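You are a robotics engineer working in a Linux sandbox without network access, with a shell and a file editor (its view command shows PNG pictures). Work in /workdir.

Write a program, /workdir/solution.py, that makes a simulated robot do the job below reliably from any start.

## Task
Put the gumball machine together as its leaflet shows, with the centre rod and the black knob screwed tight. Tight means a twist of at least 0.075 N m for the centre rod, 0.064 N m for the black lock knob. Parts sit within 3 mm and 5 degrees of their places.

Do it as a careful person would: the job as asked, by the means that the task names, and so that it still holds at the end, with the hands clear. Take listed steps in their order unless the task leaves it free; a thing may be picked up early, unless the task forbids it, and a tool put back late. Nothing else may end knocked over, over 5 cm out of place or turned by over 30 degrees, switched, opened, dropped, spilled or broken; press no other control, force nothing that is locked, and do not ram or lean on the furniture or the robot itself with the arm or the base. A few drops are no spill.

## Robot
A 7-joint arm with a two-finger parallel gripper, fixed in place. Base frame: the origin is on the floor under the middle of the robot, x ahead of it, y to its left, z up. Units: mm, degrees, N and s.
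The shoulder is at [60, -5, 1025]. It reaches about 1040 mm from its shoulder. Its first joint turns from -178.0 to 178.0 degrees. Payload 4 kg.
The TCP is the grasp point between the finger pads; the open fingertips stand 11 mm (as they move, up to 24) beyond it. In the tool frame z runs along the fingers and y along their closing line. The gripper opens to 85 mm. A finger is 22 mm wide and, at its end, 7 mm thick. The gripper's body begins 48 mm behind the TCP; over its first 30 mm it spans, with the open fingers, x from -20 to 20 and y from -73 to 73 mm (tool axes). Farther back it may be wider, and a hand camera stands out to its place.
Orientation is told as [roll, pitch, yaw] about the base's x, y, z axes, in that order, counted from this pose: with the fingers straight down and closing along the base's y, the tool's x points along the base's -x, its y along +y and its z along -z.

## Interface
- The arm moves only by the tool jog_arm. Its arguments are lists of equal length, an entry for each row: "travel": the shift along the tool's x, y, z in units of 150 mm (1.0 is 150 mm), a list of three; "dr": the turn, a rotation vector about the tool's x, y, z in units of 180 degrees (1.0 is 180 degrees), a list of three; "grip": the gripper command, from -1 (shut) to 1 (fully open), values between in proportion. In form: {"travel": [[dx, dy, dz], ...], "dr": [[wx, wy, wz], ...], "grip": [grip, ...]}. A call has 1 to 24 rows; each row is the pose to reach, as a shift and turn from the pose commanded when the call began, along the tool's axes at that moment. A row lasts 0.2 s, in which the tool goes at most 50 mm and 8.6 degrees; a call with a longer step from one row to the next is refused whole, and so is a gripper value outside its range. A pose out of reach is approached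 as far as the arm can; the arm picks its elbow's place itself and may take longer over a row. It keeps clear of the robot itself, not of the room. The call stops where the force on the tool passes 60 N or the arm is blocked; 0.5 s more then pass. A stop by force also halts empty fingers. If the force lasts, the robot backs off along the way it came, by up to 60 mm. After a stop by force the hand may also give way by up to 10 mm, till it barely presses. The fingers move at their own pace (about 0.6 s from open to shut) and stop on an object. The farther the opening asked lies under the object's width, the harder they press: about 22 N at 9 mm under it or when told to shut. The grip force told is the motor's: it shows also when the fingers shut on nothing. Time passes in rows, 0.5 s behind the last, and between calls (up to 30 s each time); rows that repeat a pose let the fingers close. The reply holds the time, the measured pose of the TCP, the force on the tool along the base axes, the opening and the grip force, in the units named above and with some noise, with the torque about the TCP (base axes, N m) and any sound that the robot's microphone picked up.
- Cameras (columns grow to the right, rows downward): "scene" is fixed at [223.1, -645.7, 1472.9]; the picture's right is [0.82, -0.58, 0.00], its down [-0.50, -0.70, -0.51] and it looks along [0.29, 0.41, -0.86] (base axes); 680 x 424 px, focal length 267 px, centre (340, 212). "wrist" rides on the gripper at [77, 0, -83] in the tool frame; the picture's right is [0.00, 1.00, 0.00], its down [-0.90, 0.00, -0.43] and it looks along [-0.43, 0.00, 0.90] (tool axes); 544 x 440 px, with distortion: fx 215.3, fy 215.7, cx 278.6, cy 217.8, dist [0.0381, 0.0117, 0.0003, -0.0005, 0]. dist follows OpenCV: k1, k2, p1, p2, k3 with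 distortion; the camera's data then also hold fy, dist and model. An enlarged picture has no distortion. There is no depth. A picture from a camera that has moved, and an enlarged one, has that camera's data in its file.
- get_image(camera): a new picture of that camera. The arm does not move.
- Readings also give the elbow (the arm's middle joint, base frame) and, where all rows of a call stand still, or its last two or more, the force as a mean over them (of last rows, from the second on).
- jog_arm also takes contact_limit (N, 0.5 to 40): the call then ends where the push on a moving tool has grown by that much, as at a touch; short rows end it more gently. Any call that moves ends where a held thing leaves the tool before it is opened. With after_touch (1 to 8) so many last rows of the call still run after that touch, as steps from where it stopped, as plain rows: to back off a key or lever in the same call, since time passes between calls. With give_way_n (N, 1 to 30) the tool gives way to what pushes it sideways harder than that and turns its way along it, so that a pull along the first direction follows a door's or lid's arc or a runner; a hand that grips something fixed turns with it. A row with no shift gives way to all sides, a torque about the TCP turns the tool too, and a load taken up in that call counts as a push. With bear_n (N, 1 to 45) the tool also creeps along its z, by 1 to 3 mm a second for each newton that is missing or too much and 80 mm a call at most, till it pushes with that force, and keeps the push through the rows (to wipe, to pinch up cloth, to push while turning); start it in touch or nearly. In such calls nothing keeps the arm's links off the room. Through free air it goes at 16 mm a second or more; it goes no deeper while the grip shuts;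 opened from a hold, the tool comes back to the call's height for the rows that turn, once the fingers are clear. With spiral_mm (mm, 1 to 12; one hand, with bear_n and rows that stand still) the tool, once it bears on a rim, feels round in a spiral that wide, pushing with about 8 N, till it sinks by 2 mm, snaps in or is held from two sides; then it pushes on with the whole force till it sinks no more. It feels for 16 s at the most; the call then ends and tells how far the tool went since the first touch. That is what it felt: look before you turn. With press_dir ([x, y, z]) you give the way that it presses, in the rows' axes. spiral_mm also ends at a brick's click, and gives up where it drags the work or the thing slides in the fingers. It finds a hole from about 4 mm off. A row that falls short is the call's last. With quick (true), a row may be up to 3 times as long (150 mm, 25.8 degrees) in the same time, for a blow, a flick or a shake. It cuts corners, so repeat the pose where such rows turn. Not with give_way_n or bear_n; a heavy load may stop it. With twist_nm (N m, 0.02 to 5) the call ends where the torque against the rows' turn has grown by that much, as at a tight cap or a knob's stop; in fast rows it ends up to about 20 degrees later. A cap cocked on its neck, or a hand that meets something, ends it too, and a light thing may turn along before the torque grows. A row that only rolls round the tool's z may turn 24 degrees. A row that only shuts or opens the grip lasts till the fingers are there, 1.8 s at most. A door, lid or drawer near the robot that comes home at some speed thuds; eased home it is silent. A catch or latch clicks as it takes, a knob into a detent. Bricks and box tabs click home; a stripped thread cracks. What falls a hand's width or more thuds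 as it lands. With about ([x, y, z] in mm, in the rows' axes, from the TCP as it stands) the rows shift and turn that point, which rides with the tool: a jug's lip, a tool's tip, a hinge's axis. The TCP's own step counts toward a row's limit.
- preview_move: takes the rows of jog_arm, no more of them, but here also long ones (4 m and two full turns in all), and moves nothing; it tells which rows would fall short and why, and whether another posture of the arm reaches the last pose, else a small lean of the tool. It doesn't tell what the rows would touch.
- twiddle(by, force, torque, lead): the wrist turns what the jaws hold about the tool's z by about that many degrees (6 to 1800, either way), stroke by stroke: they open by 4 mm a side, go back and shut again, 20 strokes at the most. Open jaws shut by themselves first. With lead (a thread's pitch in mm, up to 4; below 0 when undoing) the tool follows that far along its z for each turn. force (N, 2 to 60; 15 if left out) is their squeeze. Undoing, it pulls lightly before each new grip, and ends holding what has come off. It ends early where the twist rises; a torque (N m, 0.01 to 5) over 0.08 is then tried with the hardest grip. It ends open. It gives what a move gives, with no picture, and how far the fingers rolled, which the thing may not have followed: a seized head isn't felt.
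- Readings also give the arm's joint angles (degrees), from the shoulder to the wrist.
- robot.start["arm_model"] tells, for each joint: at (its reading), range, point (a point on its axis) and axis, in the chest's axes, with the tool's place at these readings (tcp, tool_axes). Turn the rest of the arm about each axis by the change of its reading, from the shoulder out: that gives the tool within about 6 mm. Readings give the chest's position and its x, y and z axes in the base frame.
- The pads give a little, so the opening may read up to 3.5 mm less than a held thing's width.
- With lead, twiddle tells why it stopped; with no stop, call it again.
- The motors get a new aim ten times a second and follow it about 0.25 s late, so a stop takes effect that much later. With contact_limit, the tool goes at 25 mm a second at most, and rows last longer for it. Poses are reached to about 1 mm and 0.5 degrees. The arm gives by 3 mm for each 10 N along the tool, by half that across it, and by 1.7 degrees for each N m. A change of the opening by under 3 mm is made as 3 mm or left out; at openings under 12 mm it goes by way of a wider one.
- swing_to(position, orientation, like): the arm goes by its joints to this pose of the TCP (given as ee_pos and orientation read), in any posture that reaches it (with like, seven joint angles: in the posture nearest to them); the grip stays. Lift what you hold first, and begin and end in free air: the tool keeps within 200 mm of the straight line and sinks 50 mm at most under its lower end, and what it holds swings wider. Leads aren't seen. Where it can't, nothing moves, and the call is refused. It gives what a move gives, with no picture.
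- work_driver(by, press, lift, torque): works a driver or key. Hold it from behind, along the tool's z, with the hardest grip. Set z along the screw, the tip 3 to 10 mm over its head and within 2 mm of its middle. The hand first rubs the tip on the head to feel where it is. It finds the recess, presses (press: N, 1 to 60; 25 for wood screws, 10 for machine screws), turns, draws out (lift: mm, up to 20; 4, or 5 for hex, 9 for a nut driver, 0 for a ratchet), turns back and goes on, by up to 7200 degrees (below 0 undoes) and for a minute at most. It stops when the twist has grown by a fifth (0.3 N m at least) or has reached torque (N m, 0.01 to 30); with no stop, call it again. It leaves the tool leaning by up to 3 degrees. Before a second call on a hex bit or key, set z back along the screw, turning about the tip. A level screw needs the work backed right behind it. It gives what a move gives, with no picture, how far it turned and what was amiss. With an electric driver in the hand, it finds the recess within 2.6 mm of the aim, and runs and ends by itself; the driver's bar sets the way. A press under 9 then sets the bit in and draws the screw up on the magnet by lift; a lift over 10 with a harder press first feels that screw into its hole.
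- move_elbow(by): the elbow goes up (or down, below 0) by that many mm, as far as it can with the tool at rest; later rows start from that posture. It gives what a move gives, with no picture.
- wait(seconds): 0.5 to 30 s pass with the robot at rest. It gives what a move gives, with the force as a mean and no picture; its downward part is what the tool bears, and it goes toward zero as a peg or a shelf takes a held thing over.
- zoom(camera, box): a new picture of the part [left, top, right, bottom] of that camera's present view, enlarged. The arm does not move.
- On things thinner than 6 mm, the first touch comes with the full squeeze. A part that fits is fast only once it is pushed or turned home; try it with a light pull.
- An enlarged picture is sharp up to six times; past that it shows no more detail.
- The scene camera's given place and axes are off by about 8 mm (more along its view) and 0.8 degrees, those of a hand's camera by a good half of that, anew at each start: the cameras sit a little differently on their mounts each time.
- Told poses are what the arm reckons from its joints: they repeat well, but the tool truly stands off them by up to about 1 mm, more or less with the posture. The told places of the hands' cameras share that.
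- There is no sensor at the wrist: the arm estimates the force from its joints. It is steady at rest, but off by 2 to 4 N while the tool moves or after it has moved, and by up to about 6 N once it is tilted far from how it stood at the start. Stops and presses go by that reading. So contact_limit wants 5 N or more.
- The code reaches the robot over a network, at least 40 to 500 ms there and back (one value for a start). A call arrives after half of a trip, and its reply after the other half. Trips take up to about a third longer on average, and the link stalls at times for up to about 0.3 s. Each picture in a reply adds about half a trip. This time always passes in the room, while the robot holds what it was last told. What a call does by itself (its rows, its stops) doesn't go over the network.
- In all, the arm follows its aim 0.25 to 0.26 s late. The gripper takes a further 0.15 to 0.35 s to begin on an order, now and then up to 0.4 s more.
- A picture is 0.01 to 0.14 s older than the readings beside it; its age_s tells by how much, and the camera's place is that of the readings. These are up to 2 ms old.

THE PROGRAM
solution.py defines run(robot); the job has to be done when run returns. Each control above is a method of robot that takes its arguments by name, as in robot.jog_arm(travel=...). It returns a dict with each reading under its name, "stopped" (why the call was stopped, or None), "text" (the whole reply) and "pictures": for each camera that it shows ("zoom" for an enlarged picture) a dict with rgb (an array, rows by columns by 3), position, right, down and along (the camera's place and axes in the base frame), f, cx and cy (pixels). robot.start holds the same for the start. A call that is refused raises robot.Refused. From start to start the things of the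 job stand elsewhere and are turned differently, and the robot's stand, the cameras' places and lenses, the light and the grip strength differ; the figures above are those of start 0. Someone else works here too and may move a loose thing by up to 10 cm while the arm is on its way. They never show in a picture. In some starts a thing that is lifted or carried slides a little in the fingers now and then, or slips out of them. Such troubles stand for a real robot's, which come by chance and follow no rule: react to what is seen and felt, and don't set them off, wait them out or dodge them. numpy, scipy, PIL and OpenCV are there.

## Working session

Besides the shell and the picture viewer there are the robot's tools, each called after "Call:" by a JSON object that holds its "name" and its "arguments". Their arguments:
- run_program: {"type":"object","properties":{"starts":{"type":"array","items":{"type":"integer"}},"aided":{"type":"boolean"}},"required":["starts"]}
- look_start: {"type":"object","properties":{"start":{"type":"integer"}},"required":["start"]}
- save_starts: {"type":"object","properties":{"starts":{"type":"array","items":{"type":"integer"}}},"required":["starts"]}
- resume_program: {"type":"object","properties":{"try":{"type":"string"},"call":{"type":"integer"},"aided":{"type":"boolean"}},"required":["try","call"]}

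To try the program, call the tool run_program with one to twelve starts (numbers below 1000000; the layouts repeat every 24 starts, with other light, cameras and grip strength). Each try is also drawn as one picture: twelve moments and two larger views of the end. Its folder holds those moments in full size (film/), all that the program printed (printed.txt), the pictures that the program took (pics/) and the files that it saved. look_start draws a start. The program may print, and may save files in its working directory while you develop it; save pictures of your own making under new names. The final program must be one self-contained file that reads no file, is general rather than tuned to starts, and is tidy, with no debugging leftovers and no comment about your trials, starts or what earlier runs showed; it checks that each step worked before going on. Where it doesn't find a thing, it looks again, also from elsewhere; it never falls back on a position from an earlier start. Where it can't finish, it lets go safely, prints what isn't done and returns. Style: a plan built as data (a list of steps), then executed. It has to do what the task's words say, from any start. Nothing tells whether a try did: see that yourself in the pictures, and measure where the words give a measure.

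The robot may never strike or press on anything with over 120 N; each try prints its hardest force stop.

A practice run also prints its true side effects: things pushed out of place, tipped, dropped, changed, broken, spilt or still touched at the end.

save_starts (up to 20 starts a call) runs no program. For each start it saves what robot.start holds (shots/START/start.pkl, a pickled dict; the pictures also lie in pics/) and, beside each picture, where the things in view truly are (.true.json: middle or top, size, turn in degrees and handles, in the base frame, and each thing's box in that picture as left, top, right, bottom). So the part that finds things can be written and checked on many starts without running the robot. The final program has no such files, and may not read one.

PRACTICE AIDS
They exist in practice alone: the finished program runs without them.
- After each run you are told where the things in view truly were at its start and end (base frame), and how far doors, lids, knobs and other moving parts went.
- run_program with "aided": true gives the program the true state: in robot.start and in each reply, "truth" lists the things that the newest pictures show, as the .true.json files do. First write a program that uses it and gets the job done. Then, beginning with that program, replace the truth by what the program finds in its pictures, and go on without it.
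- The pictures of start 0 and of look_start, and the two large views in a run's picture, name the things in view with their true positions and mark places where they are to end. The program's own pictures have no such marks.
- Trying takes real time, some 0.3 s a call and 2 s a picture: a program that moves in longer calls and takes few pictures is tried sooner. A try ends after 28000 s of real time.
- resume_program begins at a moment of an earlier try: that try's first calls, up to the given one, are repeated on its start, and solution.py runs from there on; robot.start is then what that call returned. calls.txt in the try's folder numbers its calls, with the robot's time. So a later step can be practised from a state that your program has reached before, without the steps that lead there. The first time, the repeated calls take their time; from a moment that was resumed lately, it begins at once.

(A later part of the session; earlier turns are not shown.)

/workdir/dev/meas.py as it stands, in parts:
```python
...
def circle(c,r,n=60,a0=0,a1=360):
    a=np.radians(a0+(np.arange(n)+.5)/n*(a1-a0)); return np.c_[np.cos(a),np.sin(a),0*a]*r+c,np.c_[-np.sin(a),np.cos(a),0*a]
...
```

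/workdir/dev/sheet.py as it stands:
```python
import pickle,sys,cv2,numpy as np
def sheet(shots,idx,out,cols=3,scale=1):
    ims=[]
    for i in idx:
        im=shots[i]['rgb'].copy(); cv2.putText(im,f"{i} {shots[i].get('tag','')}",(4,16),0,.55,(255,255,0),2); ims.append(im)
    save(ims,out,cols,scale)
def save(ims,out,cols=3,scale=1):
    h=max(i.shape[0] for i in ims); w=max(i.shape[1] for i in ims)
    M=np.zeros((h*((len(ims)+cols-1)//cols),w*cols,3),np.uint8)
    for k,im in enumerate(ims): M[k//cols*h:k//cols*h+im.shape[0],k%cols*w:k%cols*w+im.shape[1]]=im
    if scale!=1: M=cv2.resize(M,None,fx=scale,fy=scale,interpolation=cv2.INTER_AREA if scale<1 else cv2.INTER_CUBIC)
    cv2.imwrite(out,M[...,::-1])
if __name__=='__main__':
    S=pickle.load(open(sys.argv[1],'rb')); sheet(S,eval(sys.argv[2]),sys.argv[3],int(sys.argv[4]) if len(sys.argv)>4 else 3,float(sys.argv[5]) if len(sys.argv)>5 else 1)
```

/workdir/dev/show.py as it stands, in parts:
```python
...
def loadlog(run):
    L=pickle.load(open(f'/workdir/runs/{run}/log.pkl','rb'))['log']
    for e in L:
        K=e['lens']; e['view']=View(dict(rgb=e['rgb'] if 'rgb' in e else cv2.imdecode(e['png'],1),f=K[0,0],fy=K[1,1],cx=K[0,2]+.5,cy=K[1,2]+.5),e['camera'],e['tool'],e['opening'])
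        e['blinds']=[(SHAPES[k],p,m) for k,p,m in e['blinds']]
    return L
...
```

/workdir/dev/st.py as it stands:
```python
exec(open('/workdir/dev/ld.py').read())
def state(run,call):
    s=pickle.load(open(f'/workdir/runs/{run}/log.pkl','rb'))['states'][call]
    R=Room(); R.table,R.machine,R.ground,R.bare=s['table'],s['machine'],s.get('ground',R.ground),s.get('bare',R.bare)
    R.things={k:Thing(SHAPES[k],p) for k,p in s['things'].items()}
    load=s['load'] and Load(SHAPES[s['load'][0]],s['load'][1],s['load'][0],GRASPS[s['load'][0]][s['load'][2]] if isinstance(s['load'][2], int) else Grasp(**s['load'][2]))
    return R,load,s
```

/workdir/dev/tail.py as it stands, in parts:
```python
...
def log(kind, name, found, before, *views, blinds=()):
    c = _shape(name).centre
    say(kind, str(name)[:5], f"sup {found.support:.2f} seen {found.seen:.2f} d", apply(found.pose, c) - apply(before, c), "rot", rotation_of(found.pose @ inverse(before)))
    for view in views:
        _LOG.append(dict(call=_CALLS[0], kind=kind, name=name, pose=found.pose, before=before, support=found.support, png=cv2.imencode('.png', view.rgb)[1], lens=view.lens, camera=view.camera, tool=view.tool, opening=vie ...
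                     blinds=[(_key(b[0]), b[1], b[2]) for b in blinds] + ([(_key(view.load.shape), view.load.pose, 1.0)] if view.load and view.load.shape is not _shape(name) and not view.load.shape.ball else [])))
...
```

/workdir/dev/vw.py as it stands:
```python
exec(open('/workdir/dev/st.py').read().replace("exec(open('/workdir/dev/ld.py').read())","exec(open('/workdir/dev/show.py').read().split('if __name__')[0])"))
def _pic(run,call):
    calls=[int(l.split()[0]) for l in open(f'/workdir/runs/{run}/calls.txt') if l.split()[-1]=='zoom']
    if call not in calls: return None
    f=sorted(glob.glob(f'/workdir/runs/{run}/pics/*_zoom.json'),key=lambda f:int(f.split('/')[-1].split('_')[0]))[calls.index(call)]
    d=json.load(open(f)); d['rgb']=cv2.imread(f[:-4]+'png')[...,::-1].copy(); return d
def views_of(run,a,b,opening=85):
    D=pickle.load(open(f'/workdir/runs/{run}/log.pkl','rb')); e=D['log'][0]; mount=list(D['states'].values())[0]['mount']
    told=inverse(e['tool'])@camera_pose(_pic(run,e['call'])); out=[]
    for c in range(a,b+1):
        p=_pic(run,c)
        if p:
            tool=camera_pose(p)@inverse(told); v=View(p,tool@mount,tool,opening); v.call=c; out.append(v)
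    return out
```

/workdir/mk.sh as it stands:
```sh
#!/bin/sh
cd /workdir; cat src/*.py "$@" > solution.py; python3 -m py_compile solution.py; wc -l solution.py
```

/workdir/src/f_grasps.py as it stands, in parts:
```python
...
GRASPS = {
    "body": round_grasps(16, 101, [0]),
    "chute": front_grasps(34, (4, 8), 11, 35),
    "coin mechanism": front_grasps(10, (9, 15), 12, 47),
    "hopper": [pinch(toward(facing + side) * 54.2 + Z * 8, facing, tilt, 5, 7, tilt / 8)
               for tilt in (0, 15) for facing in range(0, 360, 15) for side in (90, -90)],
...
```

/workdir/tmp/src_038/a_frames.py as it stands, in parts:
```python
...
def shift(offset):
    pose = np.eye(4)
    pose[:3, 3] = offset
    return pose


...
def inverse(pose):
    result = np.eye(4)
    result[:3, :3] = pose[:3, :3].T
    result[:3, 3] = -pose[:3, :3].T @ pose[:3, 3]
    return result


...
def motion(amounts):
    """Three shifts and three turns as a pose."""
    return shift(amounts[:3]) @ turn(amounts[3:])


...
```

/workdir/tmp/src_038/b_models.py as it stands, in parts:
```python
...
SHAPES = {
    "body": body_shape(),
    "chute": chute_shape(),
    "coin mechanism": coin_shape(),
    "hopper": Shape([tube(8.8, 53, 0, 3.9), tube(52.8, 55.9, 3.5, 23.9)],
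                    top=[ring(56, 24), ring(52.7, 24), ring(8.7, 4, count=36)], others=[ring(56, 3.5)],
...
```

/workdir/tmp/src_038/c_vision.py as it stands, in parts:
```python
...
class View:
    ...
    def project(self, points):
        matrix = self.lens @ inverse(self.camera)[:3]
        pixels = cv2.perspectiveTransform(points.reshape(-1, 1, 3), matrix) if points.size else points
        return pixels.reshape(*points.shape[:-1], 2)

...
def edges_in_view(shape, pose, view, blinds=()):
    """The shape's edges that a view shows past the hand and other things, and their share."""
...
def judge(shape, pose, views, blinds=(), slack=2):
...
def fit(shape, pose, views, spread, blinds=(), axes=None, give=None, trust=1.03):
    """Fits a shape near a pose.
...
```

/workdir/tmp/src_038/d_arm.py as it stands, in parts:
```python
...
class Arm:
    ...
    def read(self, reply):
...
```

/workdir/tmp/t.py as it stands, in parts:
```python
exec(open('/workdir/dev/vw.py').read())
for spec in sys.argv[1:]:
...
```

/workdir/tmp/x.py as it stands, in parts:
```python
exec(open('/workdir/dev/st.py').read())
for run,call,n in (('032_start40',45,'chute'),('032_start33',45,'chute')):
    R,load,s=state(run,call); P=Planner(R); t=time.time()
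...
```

View /workdir/tmp/a.png

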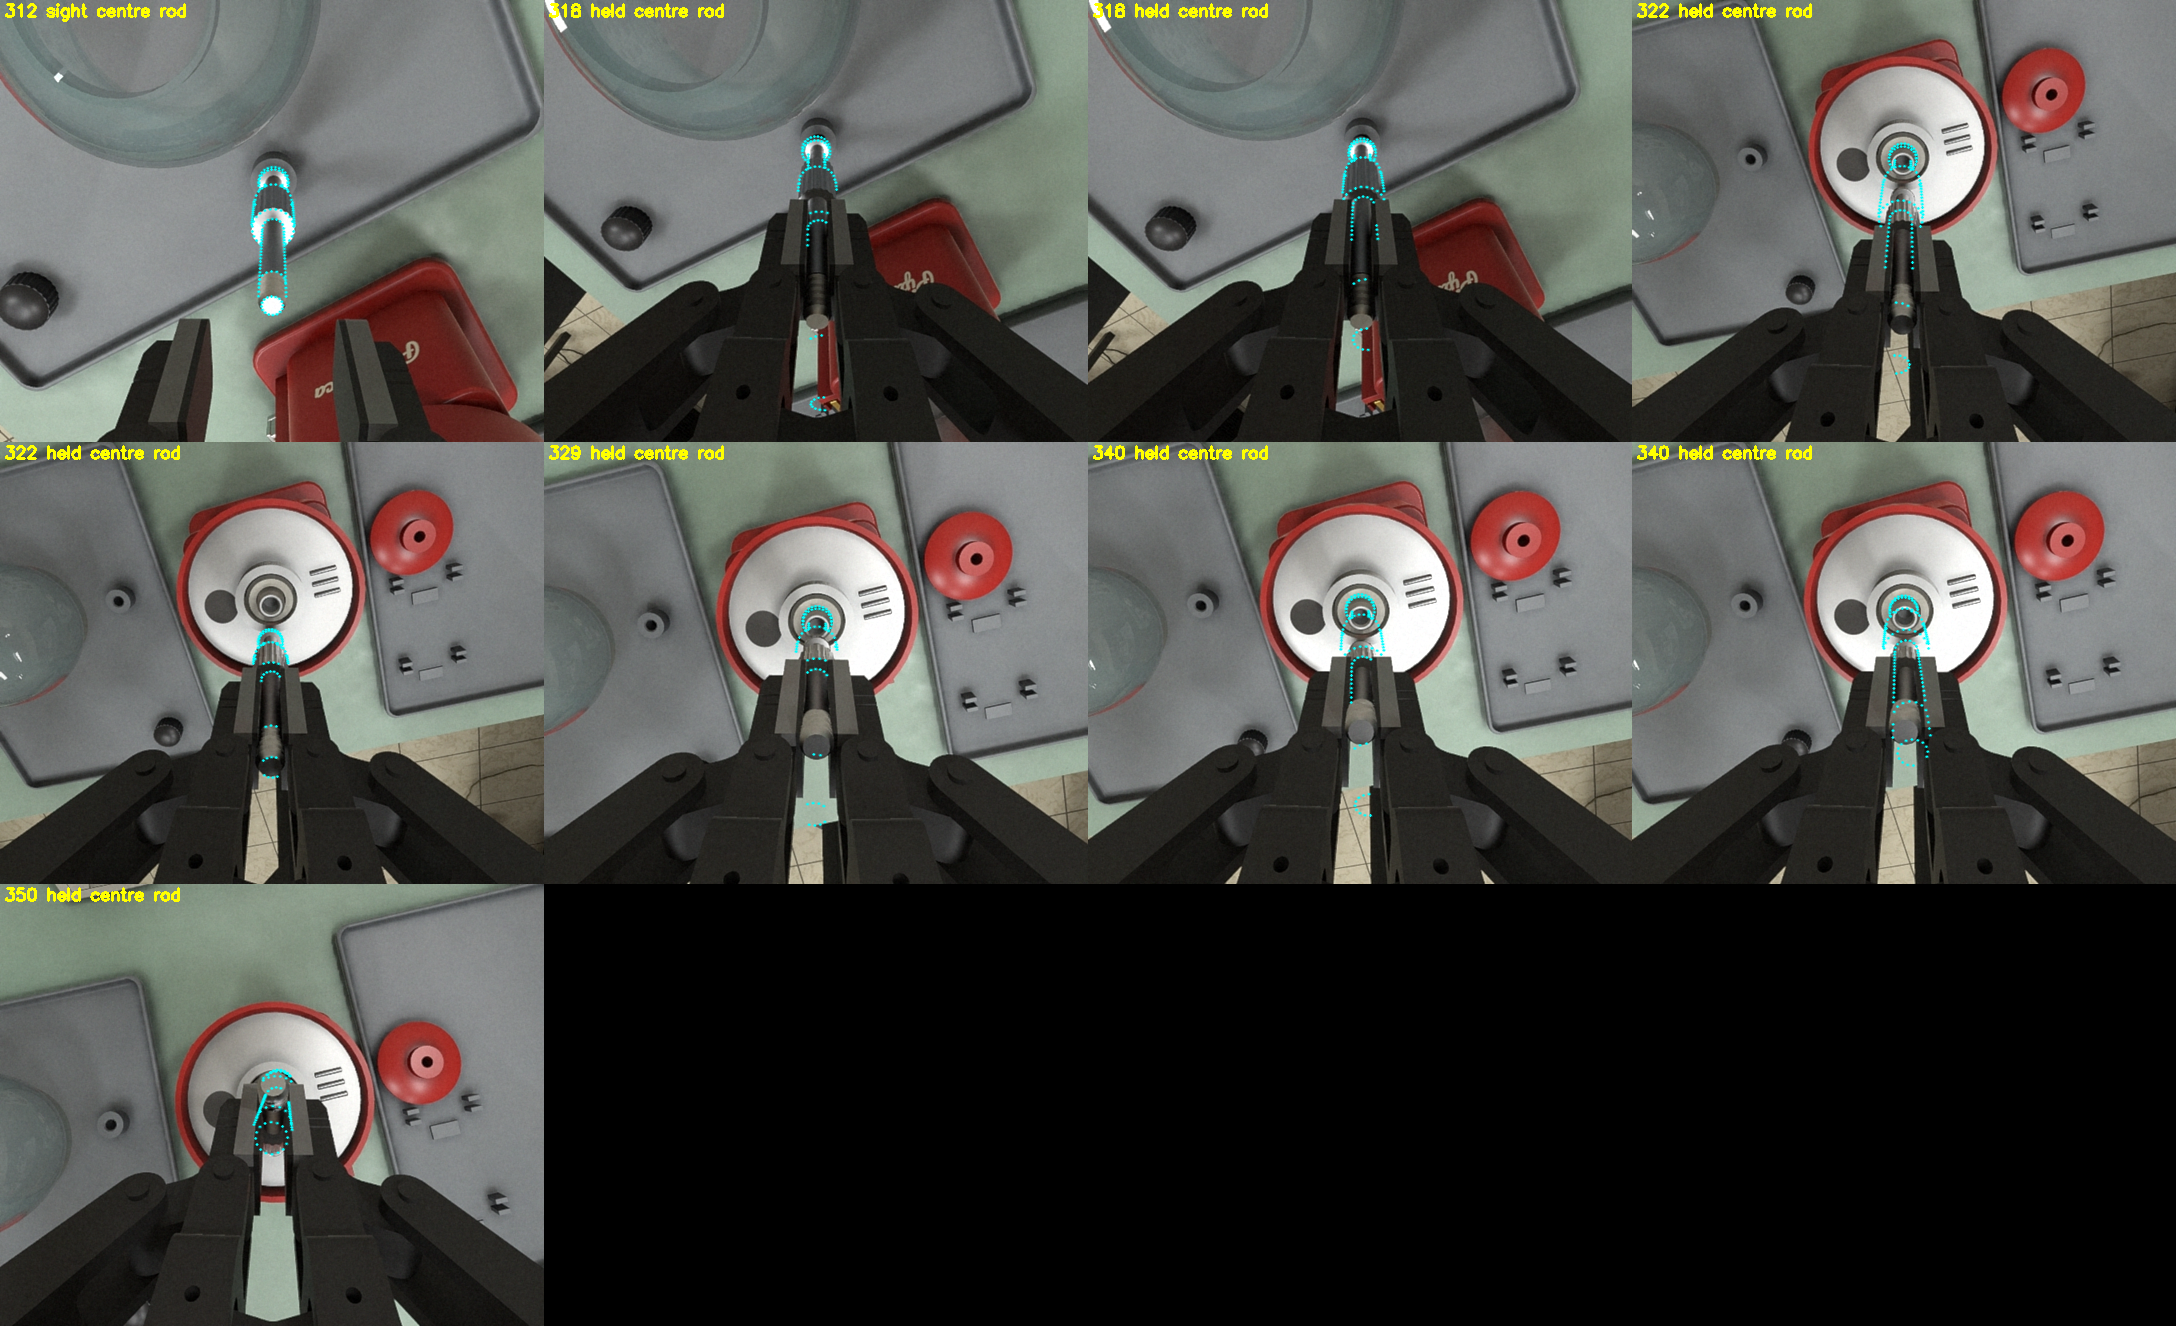

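```bash
cd /workdir; cat dev/show.py | head -30; cat > tmp/rodcrops.py <<'E'
exec(open('/workdir/dev/vw.py').read())
ims=[]
for run,calls in (('038_start48',(293,318,322,329,340)),('038_start59',(231,259,263,270,318)),('036_start29',(246,250)),('032_start33',(308,326,346)),('038_start53',(286,))):
    D=pickle.load(open(f'runs/{run}/log.pkl','rb'))
    for c in calls:
        e=[e for e in D['log'] if e['call']==c and e['kind']=='held']
        if not e: print(run,c,'none'); continue
        im=cv2.imdecode(e[-1]['png'],1)[...,::-1]; im=(255*(im/255)**0.7).astype(np.uint8)
        im=cv2.resize(im[100:440,222:322],None,fx=2.4,fy=2.4,interpolation=cv2.INTER_CUBIC); cv2.putText(im,f"{run[-2:]}:{c} {e[-1]['opening']:.0f}",(2,18),0,.6,(255,255,0),2); ims.append(im)
cv2.imwrite('tmp/a.png',np.vstack([np.hstack((ims+[0*ims[0]]*16)[k:k+8]) for k in (0,8)])[...,::-1])
E
rm -f tmp/a.png; python3 tmp/rodcrops.py
```

```text
exec(open('/workdir/dev/ld.py').read())
def loadlog(run):
    L=pickle.load(open(f'/workdir/runs/{run}/log.pkl','rb'))['log']
    for e in L:
        K=e['lens']; e['view']=View(dict(rgb=e['rgb'] if 'rgb' in e else cv2.imdecode(e['png'],1),f=K[0,0],fy=K[1,1],cx=K[0,2]+.5,cy=K[1,2]+.5),e['camera'],e['tool'],e['opening'])
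        e['blinds']=[(SHAPES[k],p,m) for k,p,m in e['blinds']]
    return L
if __name__=='__main__' and len(sys.argv)>2:
    L=loadlog(sys.argv[1]); a=[int(x) for x in sys.argv[2].replace('-',',').split(',')]
    sel=[e for e in L if (a[0]<=e['call']<=a[1] if '-' in sys.argv[2] else e['call'] in a)]
    save([overlay(e['view'],[(SHAPES[e['name']] if e['name'] in SHAPES else machine_shape(e['name']),e['pose'])],text=f"{e['call']} {e['kind']} {e['name']}",blinds=e['blinds']) for e in sel],'tmp/a.png',int(sys.argv[3]) if len(sys.argv)>3 else 3)
```

View /workdir/tmp/a.png

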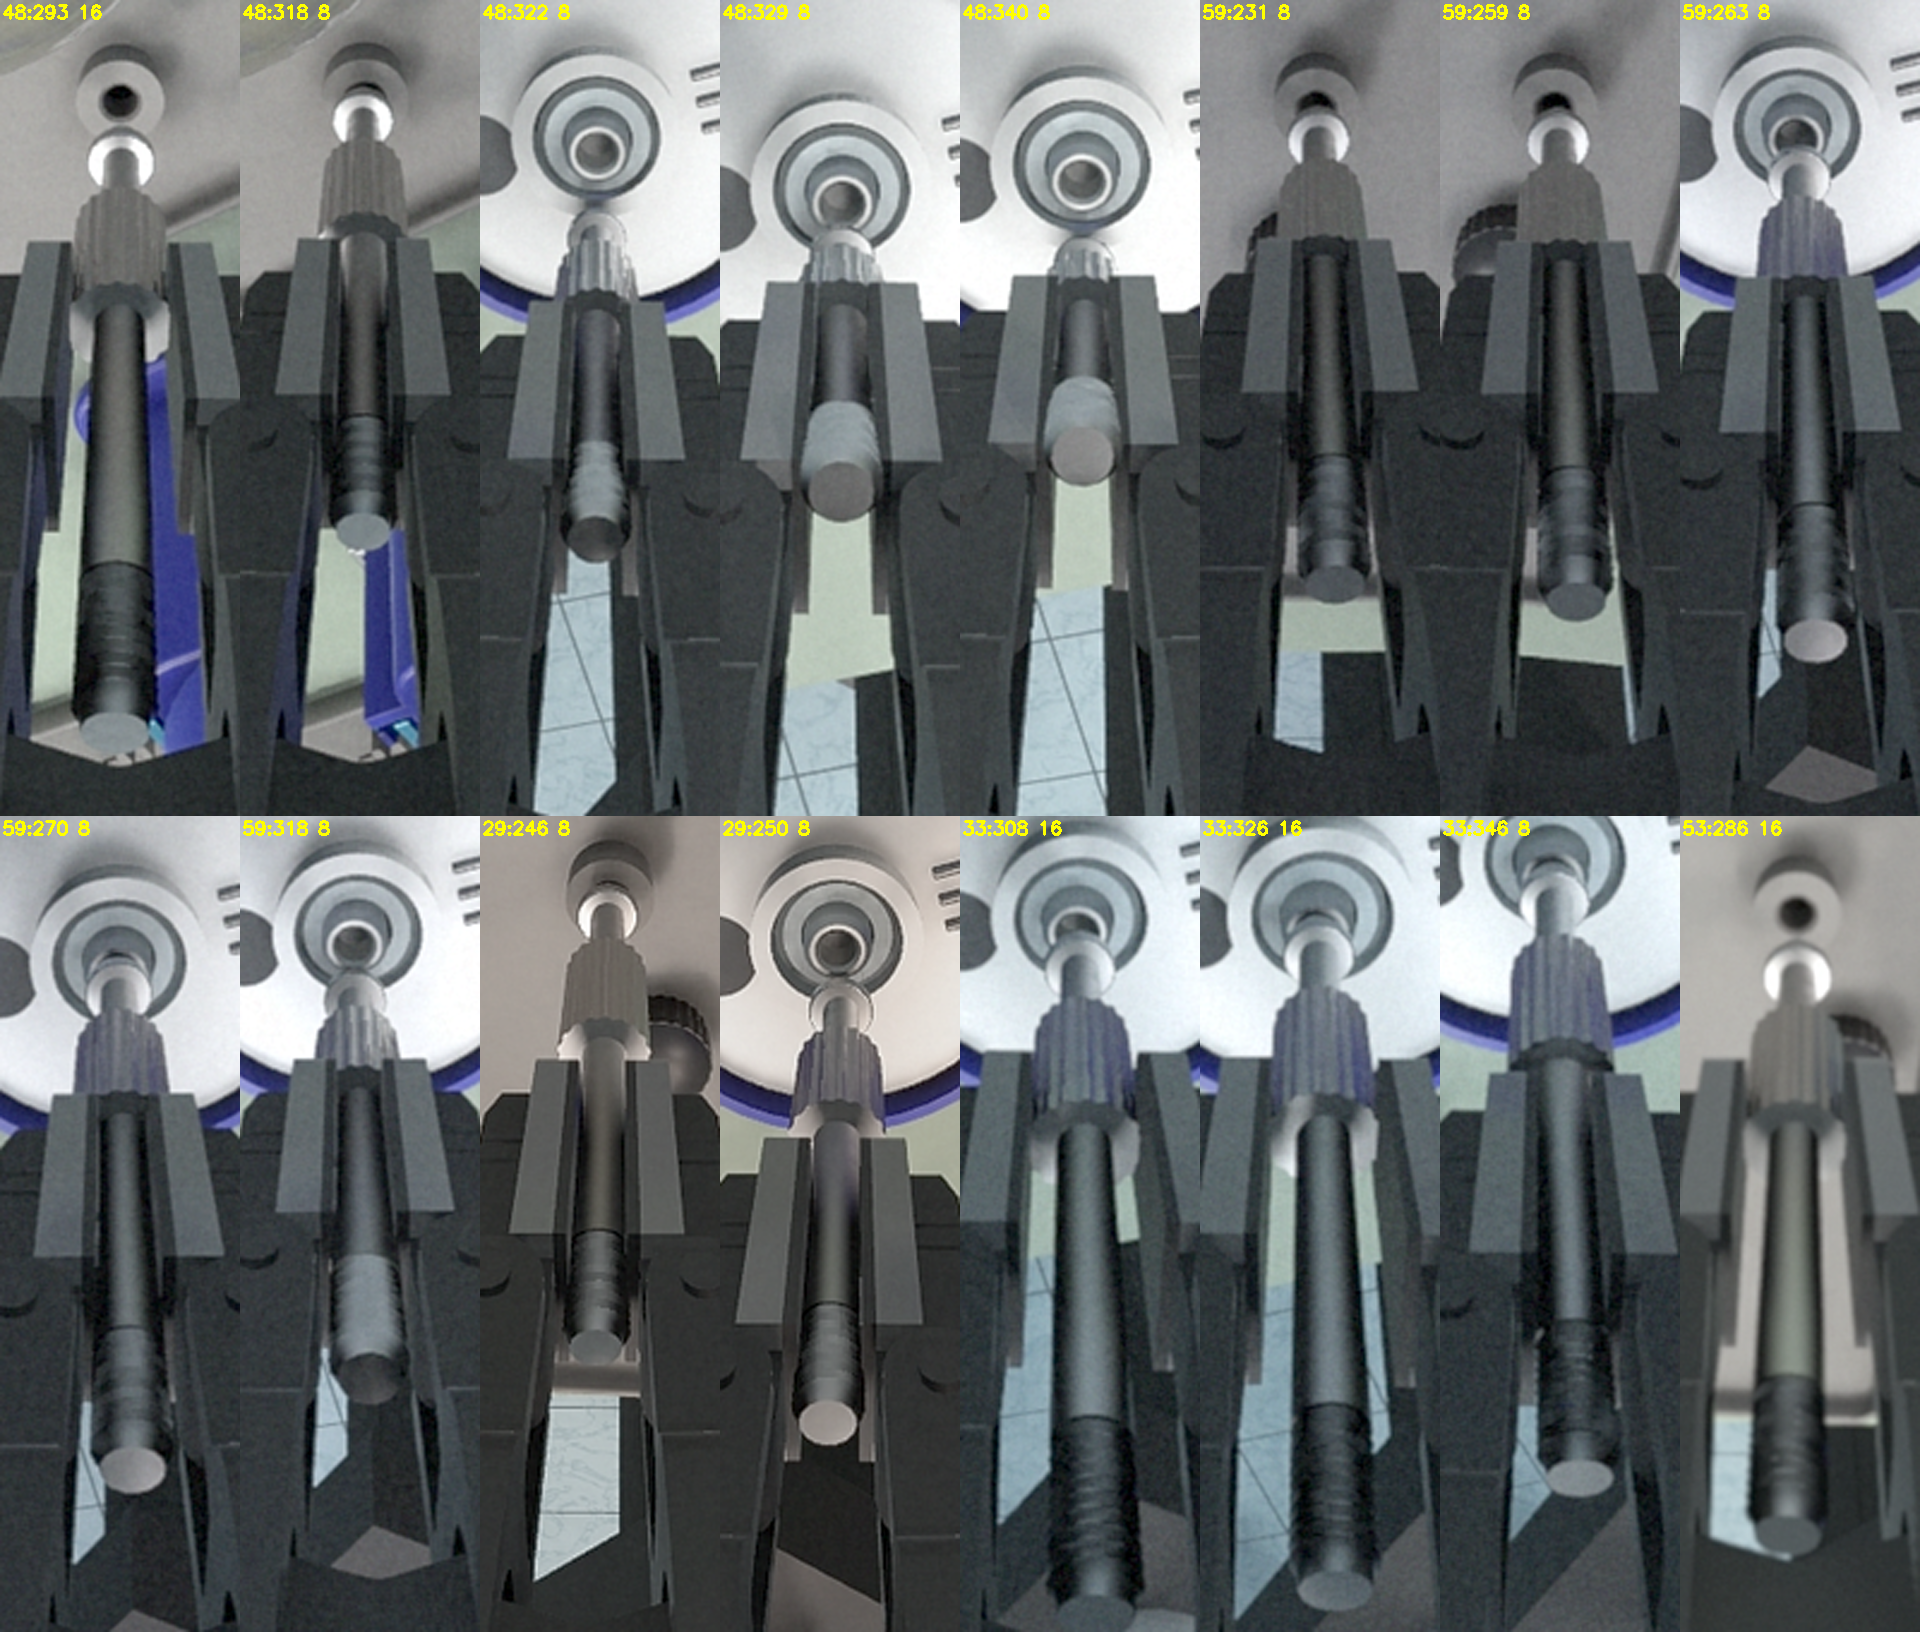

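```bash
cd /workdir; sed -n '222,233p' runs/038_start59/calls.txt; grep -n "^\[24[0-6]\]" runs/036_start29/log.txt | cut -c1-120; grep "^\[2[0-2][0-9]\] state" runs/038_start59/log.txt; cat > tmp/lift.py <<'E'
def _run(robot):
    def show(r): print(r["ee_pos"], r["force"], r["torque"], r["opening"], r["gripper_force"], r["stopped"])
    show(robot.start)
    show(robot.wait(seconds=0.5))
    for k in range(8):
        show(robot.jog_arm(travel=[[0,0,-3/150]]*2, dr=[[0,0,0]]*2, grip=[-1]*2))
E
./mk.sh dev/tail.py tmp/lift.py
```

```text
222 317.2 s zoom
223 318.6 s jog_arm
224 319.5 s jog_arm
225 320.5 s jog_arm
226 321.4 s jog_arm
227 324.8 s jog_arm
228 327.9 s jog_arm
229 329.3 s jog_arm
230 331.3 s jog_arm
231 331.3 s zoom
232 333.8 s jog_arm
233 335.1 s jog_arm
97:[244] closed -0.1 off [ 0.  -0.6  0.1] False
98:[246] held centr sup 0.24 seen 0.54 d [ 1.9 -3.2 -2.7] rot [4.3 3.5 0. ]
99:[246] held centr sup 0.48 seen 0.68 d [  3.3  -4.6 -14.5] rot [2.2 0.3 0. ]
100:[246] state approach
[215] state assemble
2274 solution.py
```

Call:
{"name": "resume_program", "arguments": {"try": "runs/038_start59", "call": 229}}

```text
start 59: the program ran to its end; ended at 338 s after 9 calls; force stops 0; side effects: gb rod is still touched; picture: runs/039_start59/film.png
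truly, at the start (base frame, mm): red machine body middle [410.0, -492.0, 804.0], turned -132.0 degrees; gumball chute middle [317.0, -341.0, 757.0], turned 161.0 degrees; coin mechanism middle [253.0, -513.0, 766.0], turned -154.0 degrees; red hopper middle [511.0, -218.0, 756.0], turned -136.0 degrees; white dosing wheel middle [217.0, -668.0, 755.0], turned -42.0 degrees; silver brush plate middle [118.0, -581.0, 751.0], turned -122.0 degrees; clear globe middle [615.0, -326.0, 796.0], turned -136.0 degrees; red globe lid middle [325.0, -599.0, 757.0], turned 1.0 degrees; centre rod middle [514.0, -386.0, 812.0], turned -136.0 degrees; black lock knob middle [482.0, -347.0, 753.0], turned -169.0 degrees; grey parts tray middle [543.0, -309.0, 749.0], turned -136.0 degrees; orange t-shirt middle [780.0, -155.0, 766.0], its own corners (two of the hem, then the upper outer ends) [[798.0, -148.0, 741.0], [733.0, -131.0, 741.0], [692.0, -120.0, 745.0], [878.0, -159.0, 741.0]], the middle of its top edge [698.0, -74.0, 741.0], 24% lying open
truly, at the end (base frame, mm): red machine body middle [410.0, -492.0, 804.0], turned -132.0 degrees; gumball chute middle [365.0, -452.0, 769.0], turned -133.0 degrees; coin mechanism middle [366.0, -451.0, 810.0], turned -132.0 degrees; red hopper middle [412.0, -494.0, 847.0], turned -163.0 degrees; white dosing wheel middle [412.0, -495.0, 850.0], turned -12.0 degrees; silver brush plate middle [412.0, -495.0, 856.0], turned -133.0 degrees; clear globe middle [615.0, -326.0, 796.0], turned -136.0 degrees; red globe lid middle [325.0, -599.0, 757.0], turned 1.0 degrees; centre rod middle [513.0, -387.0, 833.0], turned -137.0 degrees; black lock knob middle [482.0, -347.0, 753.0], turned -169.0 degrees; grey parts tray middle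 [543.0, -309.0, 749.0], turned -136.0 degrees; gumball machine leaflet middle [682.0, -617.0, 873.0], turned -139.0 degrees; orange t-shirt middle [780.0, -155.0, 766.0], its own corners (two of the hem, then the upper outer ends) [[798.0, -148.0, 741.0], [733.0, -131.0, 741.0], [692.0, -120.0, 745.0], [878.0, -159.0, 741.0]], the middle of its top edge [698.0, -74.0, 741.0], 24% lying open; grey parts tray middle [237.0, -612.0, 748.0], turned -135.0 degrees
truly, parts that move: drawer lock key turns from 0 (shut) to 90 (open) degrees: 0 at the start, 0 to 0 on the way, 0 at the end
[513.2, -386.8, 831.4] [0.0, 0.6, 0.0] [-0.09, -0.02, 0.04] 16.0 22.9 None
[513.2, -386.8, 831.4] [0.0, 0.5, -0.1] [-0.09, -0.02, 0.04] 16.0 22.4 None
[513.0, -386.6, 834.4] [-1.3, 0.5, -1.2] [-0.07, -0.16, -0.16] 16.0 9.4 None
[512.8, -386.6, 837.3] [0.3, 0.4, -1.7] [-0.02, 0.03, -0.18] 16.0 22.4 None
[513.1, -386.6, 840.3] [-0.7, 1.2, -1.7] [-0.1, -0.1, -0.16] 16.0 22.3 None
[513.1, -386.9, 843.1] [0.2, 1.9, -0.6] [-0.19, 0.03, -0.16] 16.0 23.0 None
[513.2, -386.9, 846.1] [-0.2, 0.2, -1.4] [-0.01, -0.08, -0.15] 16.0 22.8 None
[513.0, -386.8, 849.6] [-0.4, 0.8, -0.9] [-0.07, -0.16, -0.18] 16.0 23.1 None
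[512.9, -386.7, 852.9] [-0.3, 0.4, -1.3] [0.0, -0.16, -0.22] 16.0 22.8 None
[512.9, -386.6, 855.3] [-0.4, 0.4, -0.9] [-0.02, -0.15, -0.21] 16.0 22.6 None
FINISHED
real 13 cpu 1 MB 82
```

```bash
cd /workdir; grep -n "def overlay" -A16 dev/ld.py; cat > tmp/rodfit.py <<'E'
exec(open('/workdir/dev/vw.py').read())
CASES=(('038_start48',(293,318,322,329,340)),('038_start59',(231,259,263,270,318)),('036_start29',(246,250)),('032_start33',(308,326,346)),('038_start53',(286,)))
def cases():
    for run,calls in CASES:
        L=loadlog(run)
        for c in calls:
            yield run,c,[e for e in L if e['call']==c and e['kind']=='held'][0]
def crop(e,pose,text):
    v=e['view']; im=(255*(v.rgb/255)**0.7).astype(np.uint8); k=2.4
    im=cv2.resize(im[100:440,222:322],None,fx=k,fy=k,interpolation=cv2.INTER_CUBIC)
    ed=edges_in_view(SHAPES['centre rod'],pose,v,e['blinds'])[0]
    for p in v.project(ed[:,:3]): cv2.circle(im,tuple(((p+.5-(222,100))*k).astype(int)),1,(0,255,0),-1)
    cv2.putText(im,text,(2,18),0,.5,(255,255,0),1); return im
def sheet(ims): cv2.imwrite('tmp/a.png',np.vstack([np.hstack((ims+[0*ims[0]]*16)[k:k+8]) for k in (0,8)])[...,::-1])
def params(e,pose):
    r=inverse(e['tool'])@pose; ax=r[:3,2]; t=(18-r[2,3])/ax[2]; p=r[:3,3]+ax*t
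    return f"x{p[0]:.1f} at{t:.1f} p{np.degrees(np.arctan2(ax[0],-ax[2])):.1f}"
if __name__=='__main__':
    shape=SHAPES['centre rod']; ims=[]
    for run,c,e in list(cases())[int(sys.argv[1])::int(sys.argv[2])]:
        t0=time.time(); v=e['view']; ax=e['tool']@shift(Z*18); nominal=e['tool']@inverse(GRASPS['centre rod'][0].hand)
        zs=range(11,30,3) if e['opening']<12 else range(-3,11,3)
        poses=[ax@motion(np.array((x,0,0,0,p,0.)))@shift(Z*z)@inverse(ax)@nominal for x in (-6,-3,0,3,6) for z in zs for p in range(-15,31,3)]
        J=sorted((judge(shape,p,[v],e['blinds'],9) for p in poses),key=lambda f:-f.support)
        t1=time.time()
        F=sorted((fit(shape,f.pose,[v],(2,1,2,1,2,0),e['blinds'],axes=ax,give=(3,3,3,.3,3,.3)) for f in J[:12]),key=lambda f:-f.support)
        print(run[-2:],c,round(e['opening']),[f"{params(e,f.pose)} s{f.support:.2f} m{f.merit:.0f}" for f in F[:4]],f"{t1-t0:.0f}s {time.time()-t1:.0f}s",flush=True)
        ims.append(crop(e,F[0].pose,f"{run[-2:]}:{c} {params(e,F[0].pose)}"))
    sheet(ims)
E
rm -f tmp/a.png; python3 tmp/rodfit.py 0 1
```

```text
12:def overlay(view,items,scale=1,text='',gain=1,blinds=()):
13-    im=cv2.resize(view.rgb,None,fx=scale,fy=scale,interpolation=cv2.INTER_CUBIC)
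14-    if gain!=1: im=np.clip((im-np.median(im))*gain+110,0,255).astype(np.uint8)
15-    for shape,pose in items:
16-        for u in view.project(edges_in_view(shape,pose,view,blinds)[0][:,:3]):
17-            cv2.circle(im,tuple((((u+.5)*scale-.5)*16).astype(int)),12,(0,255,255),-1,cv2.LINE_AA,4)
18-    cv2.putText(im,text,(4,16),0,.55,(255,255,0),2); return im
19-import json
20-def truth(n):
21-    T={}
22-    for f in glob.glob(f'/workdir/shots/{n}/pics/*true.json'):
23-        for t in json.load(open(f))['things']: T.setdefault(t['name'].split()[-1],t)
24-    return T
25-def loadviews(run,final=True):
26-    D=pickle.load(open(glob.glob(f'/workdir/runs/{run}/views.pkl')[0],'rb')); out=[]
27-    for d in D['views']:
28-        v=View(d['picture'],d['tool']@(D['mount'] if final else d['mount']),d['tool'],d['opening']); v.joints=d['joints']; v.note=d.get('note',''); out.append(v)
48 293 16 ['x-0.6 at66.4 p-0.2 s0.53 m60', 'x-0.6 at66.4 p-0.2 s0.53 m60', 'x-0.6 at66.4 p-0.2 s0.53 m60', 'x-0.1 at65.9 p0.1 s0.53 m61'] 2s 1s
48 318 8 ['x-0.7 at86.9 p-0.3 s0.54 m39', 'x-0.8 at86.9 p-0.3 s0.54 m39', 'x-0.8 at86.9 p-0.3 s0.54 m39', 'x-0.8 at86.9 p-0.4 s0.54 m39'] 2s 1s
48 322 8 ['x-0.9 at87.5 p10.6 s0.42 m21', 'x-0.9 at87.5 p10.5 s0.42 m21', 'x-0.9 at87.5 p10.5 s0.42 m21', 'x-1.2 at88.1 p10.4 s0.42 m22'] 2s 1s
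48 329 8 ['x1.0 at77.0 p5.9 s0.38 m19', 'x0.9 at77.1 p5.9 s0.38 m19', 'x0.3 at78.2 p5.6 s0.37 m20', 'x2.3 at74.2 p6.1 s0.37 m18'] 2s 1s
48 340 8 ['x7.1 at72.0 p4.8 s0.28 m12', 'x2.1 at73.5 p-0.5 s0.28 m12', 'x0.5 at76.1 p-0.7 s0.27 m11', 'x-3.3 at82.0 p-1.0 s0.27 m11'] 3s 1s
59 231 8 ['x-0.6 at79.8 p-0.1 s0.48 m29', 'x-0.7 at79.9 p-0.2 s0.48 m28', 'x-0.7 at79.9 p-0.2 s0.48 m28', 'x-0.7 at79.9 p-0.2 s0.48 m28'] 2s 1s
59 259 8 ['x0.2 at77.6 p-0.5 s0.50 m30', 'x0.1 at77.7 p-0.6 s0.50 m30', 'x0.1 at77.7 p-0.6 s0.49 m30', 'x0.1 at77.7 p-0.6 s0.49 m30'] 2s 1s
59 263 8 ['x-9.2 at88.7 p-13.9 s0.36 m23', 'x-9.2 at88.7 p-13.9 s0.36 m23', 'x-9.2 at88.7 p-13.9 s0.36 m23', 'x-9.2 at88.7 p-14.0 s0.36 m22'] 3s 1s
59 270 8 ['x0.4 at77.4 p1.2 s0.50 m31', 'x0.5 at77.4 p1.2 s0.49 m31', 'x0.5 at77.3 p1.3 s0.49 m30', 'x0.4 at77.4 p1.2 s0.48 m30'] 3s 1s
59 318 8 ['x0.7 at80.9 p0.6 s0.33 m17', 'x-0.2 at81.8 p0.0 s0.33 m18', 'x-11.1 at89.7 p-7.9 s0.33 m13', 'x0.3 at81.3 p0.3 s0.33 m17'] 3s 1s
29 246 8 ['x0.6 at88.4 p0.4 s0.54 m42', 'x0.2 at88.9 p0.1 s0.54 m47', 'x0.2 at88.9 p0.1 s0.53 m46', 'x0.2 at88.9 p0.1 s0.53 m46'] 3s 1s
29 250 8 ['x0.3 at88.8 p5.3 s0.47 m32', 'x0.3 at88.8 p5.3 s0.47 m32', 'x0.3 at88.8 p5.3 s0.47 m35', 'x0.3 at88.8 p5.3 s0.47 m35'] 3s 1s
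33 308 16 ['x-0.6 at65.9 p-0.0 s0.40 m35', 'x-1.6 at67.7 p-2.6 s0.40 m37', 'x-1.6 at67.8 p-2.6 s0.39 m37', 'x-2.4 at68.3 p-3.0 s0.39 m36'] 2s 2s
33 326 16 ['x-2.1 at71.6 p-3.3 s0.50 m56', 'x-2.5 at71.9 p-3.6 s0.50 m56', 'x-2.2 at71.6 p-3.3 s0.50 m56', 'x-2.1 at71.6 p-3.3 s0.50 m56'] 2s 2s
33 346 8 ['x3.6 at80.8 p-6.9 s0.45 m31', 'x3.6 at80.8 p-7.0 s0.45 m31', 'x3.5 at80.9 p-7.0 s0.44 m32', 'x3.5 at80.9 p-7.0 s0.44 m32'] 3s 2s
53 286 16 ['x0.1 at64.7 p0.1 s0.52 m50', 'x0.1 at64.7 p0.1 s0.51 m50', 'x-0.6 at65.7 p-0.2 s0.51 m53', 'x-0.9 at66.0 p-0.3 s0.51 m53'] 2s 2s
```

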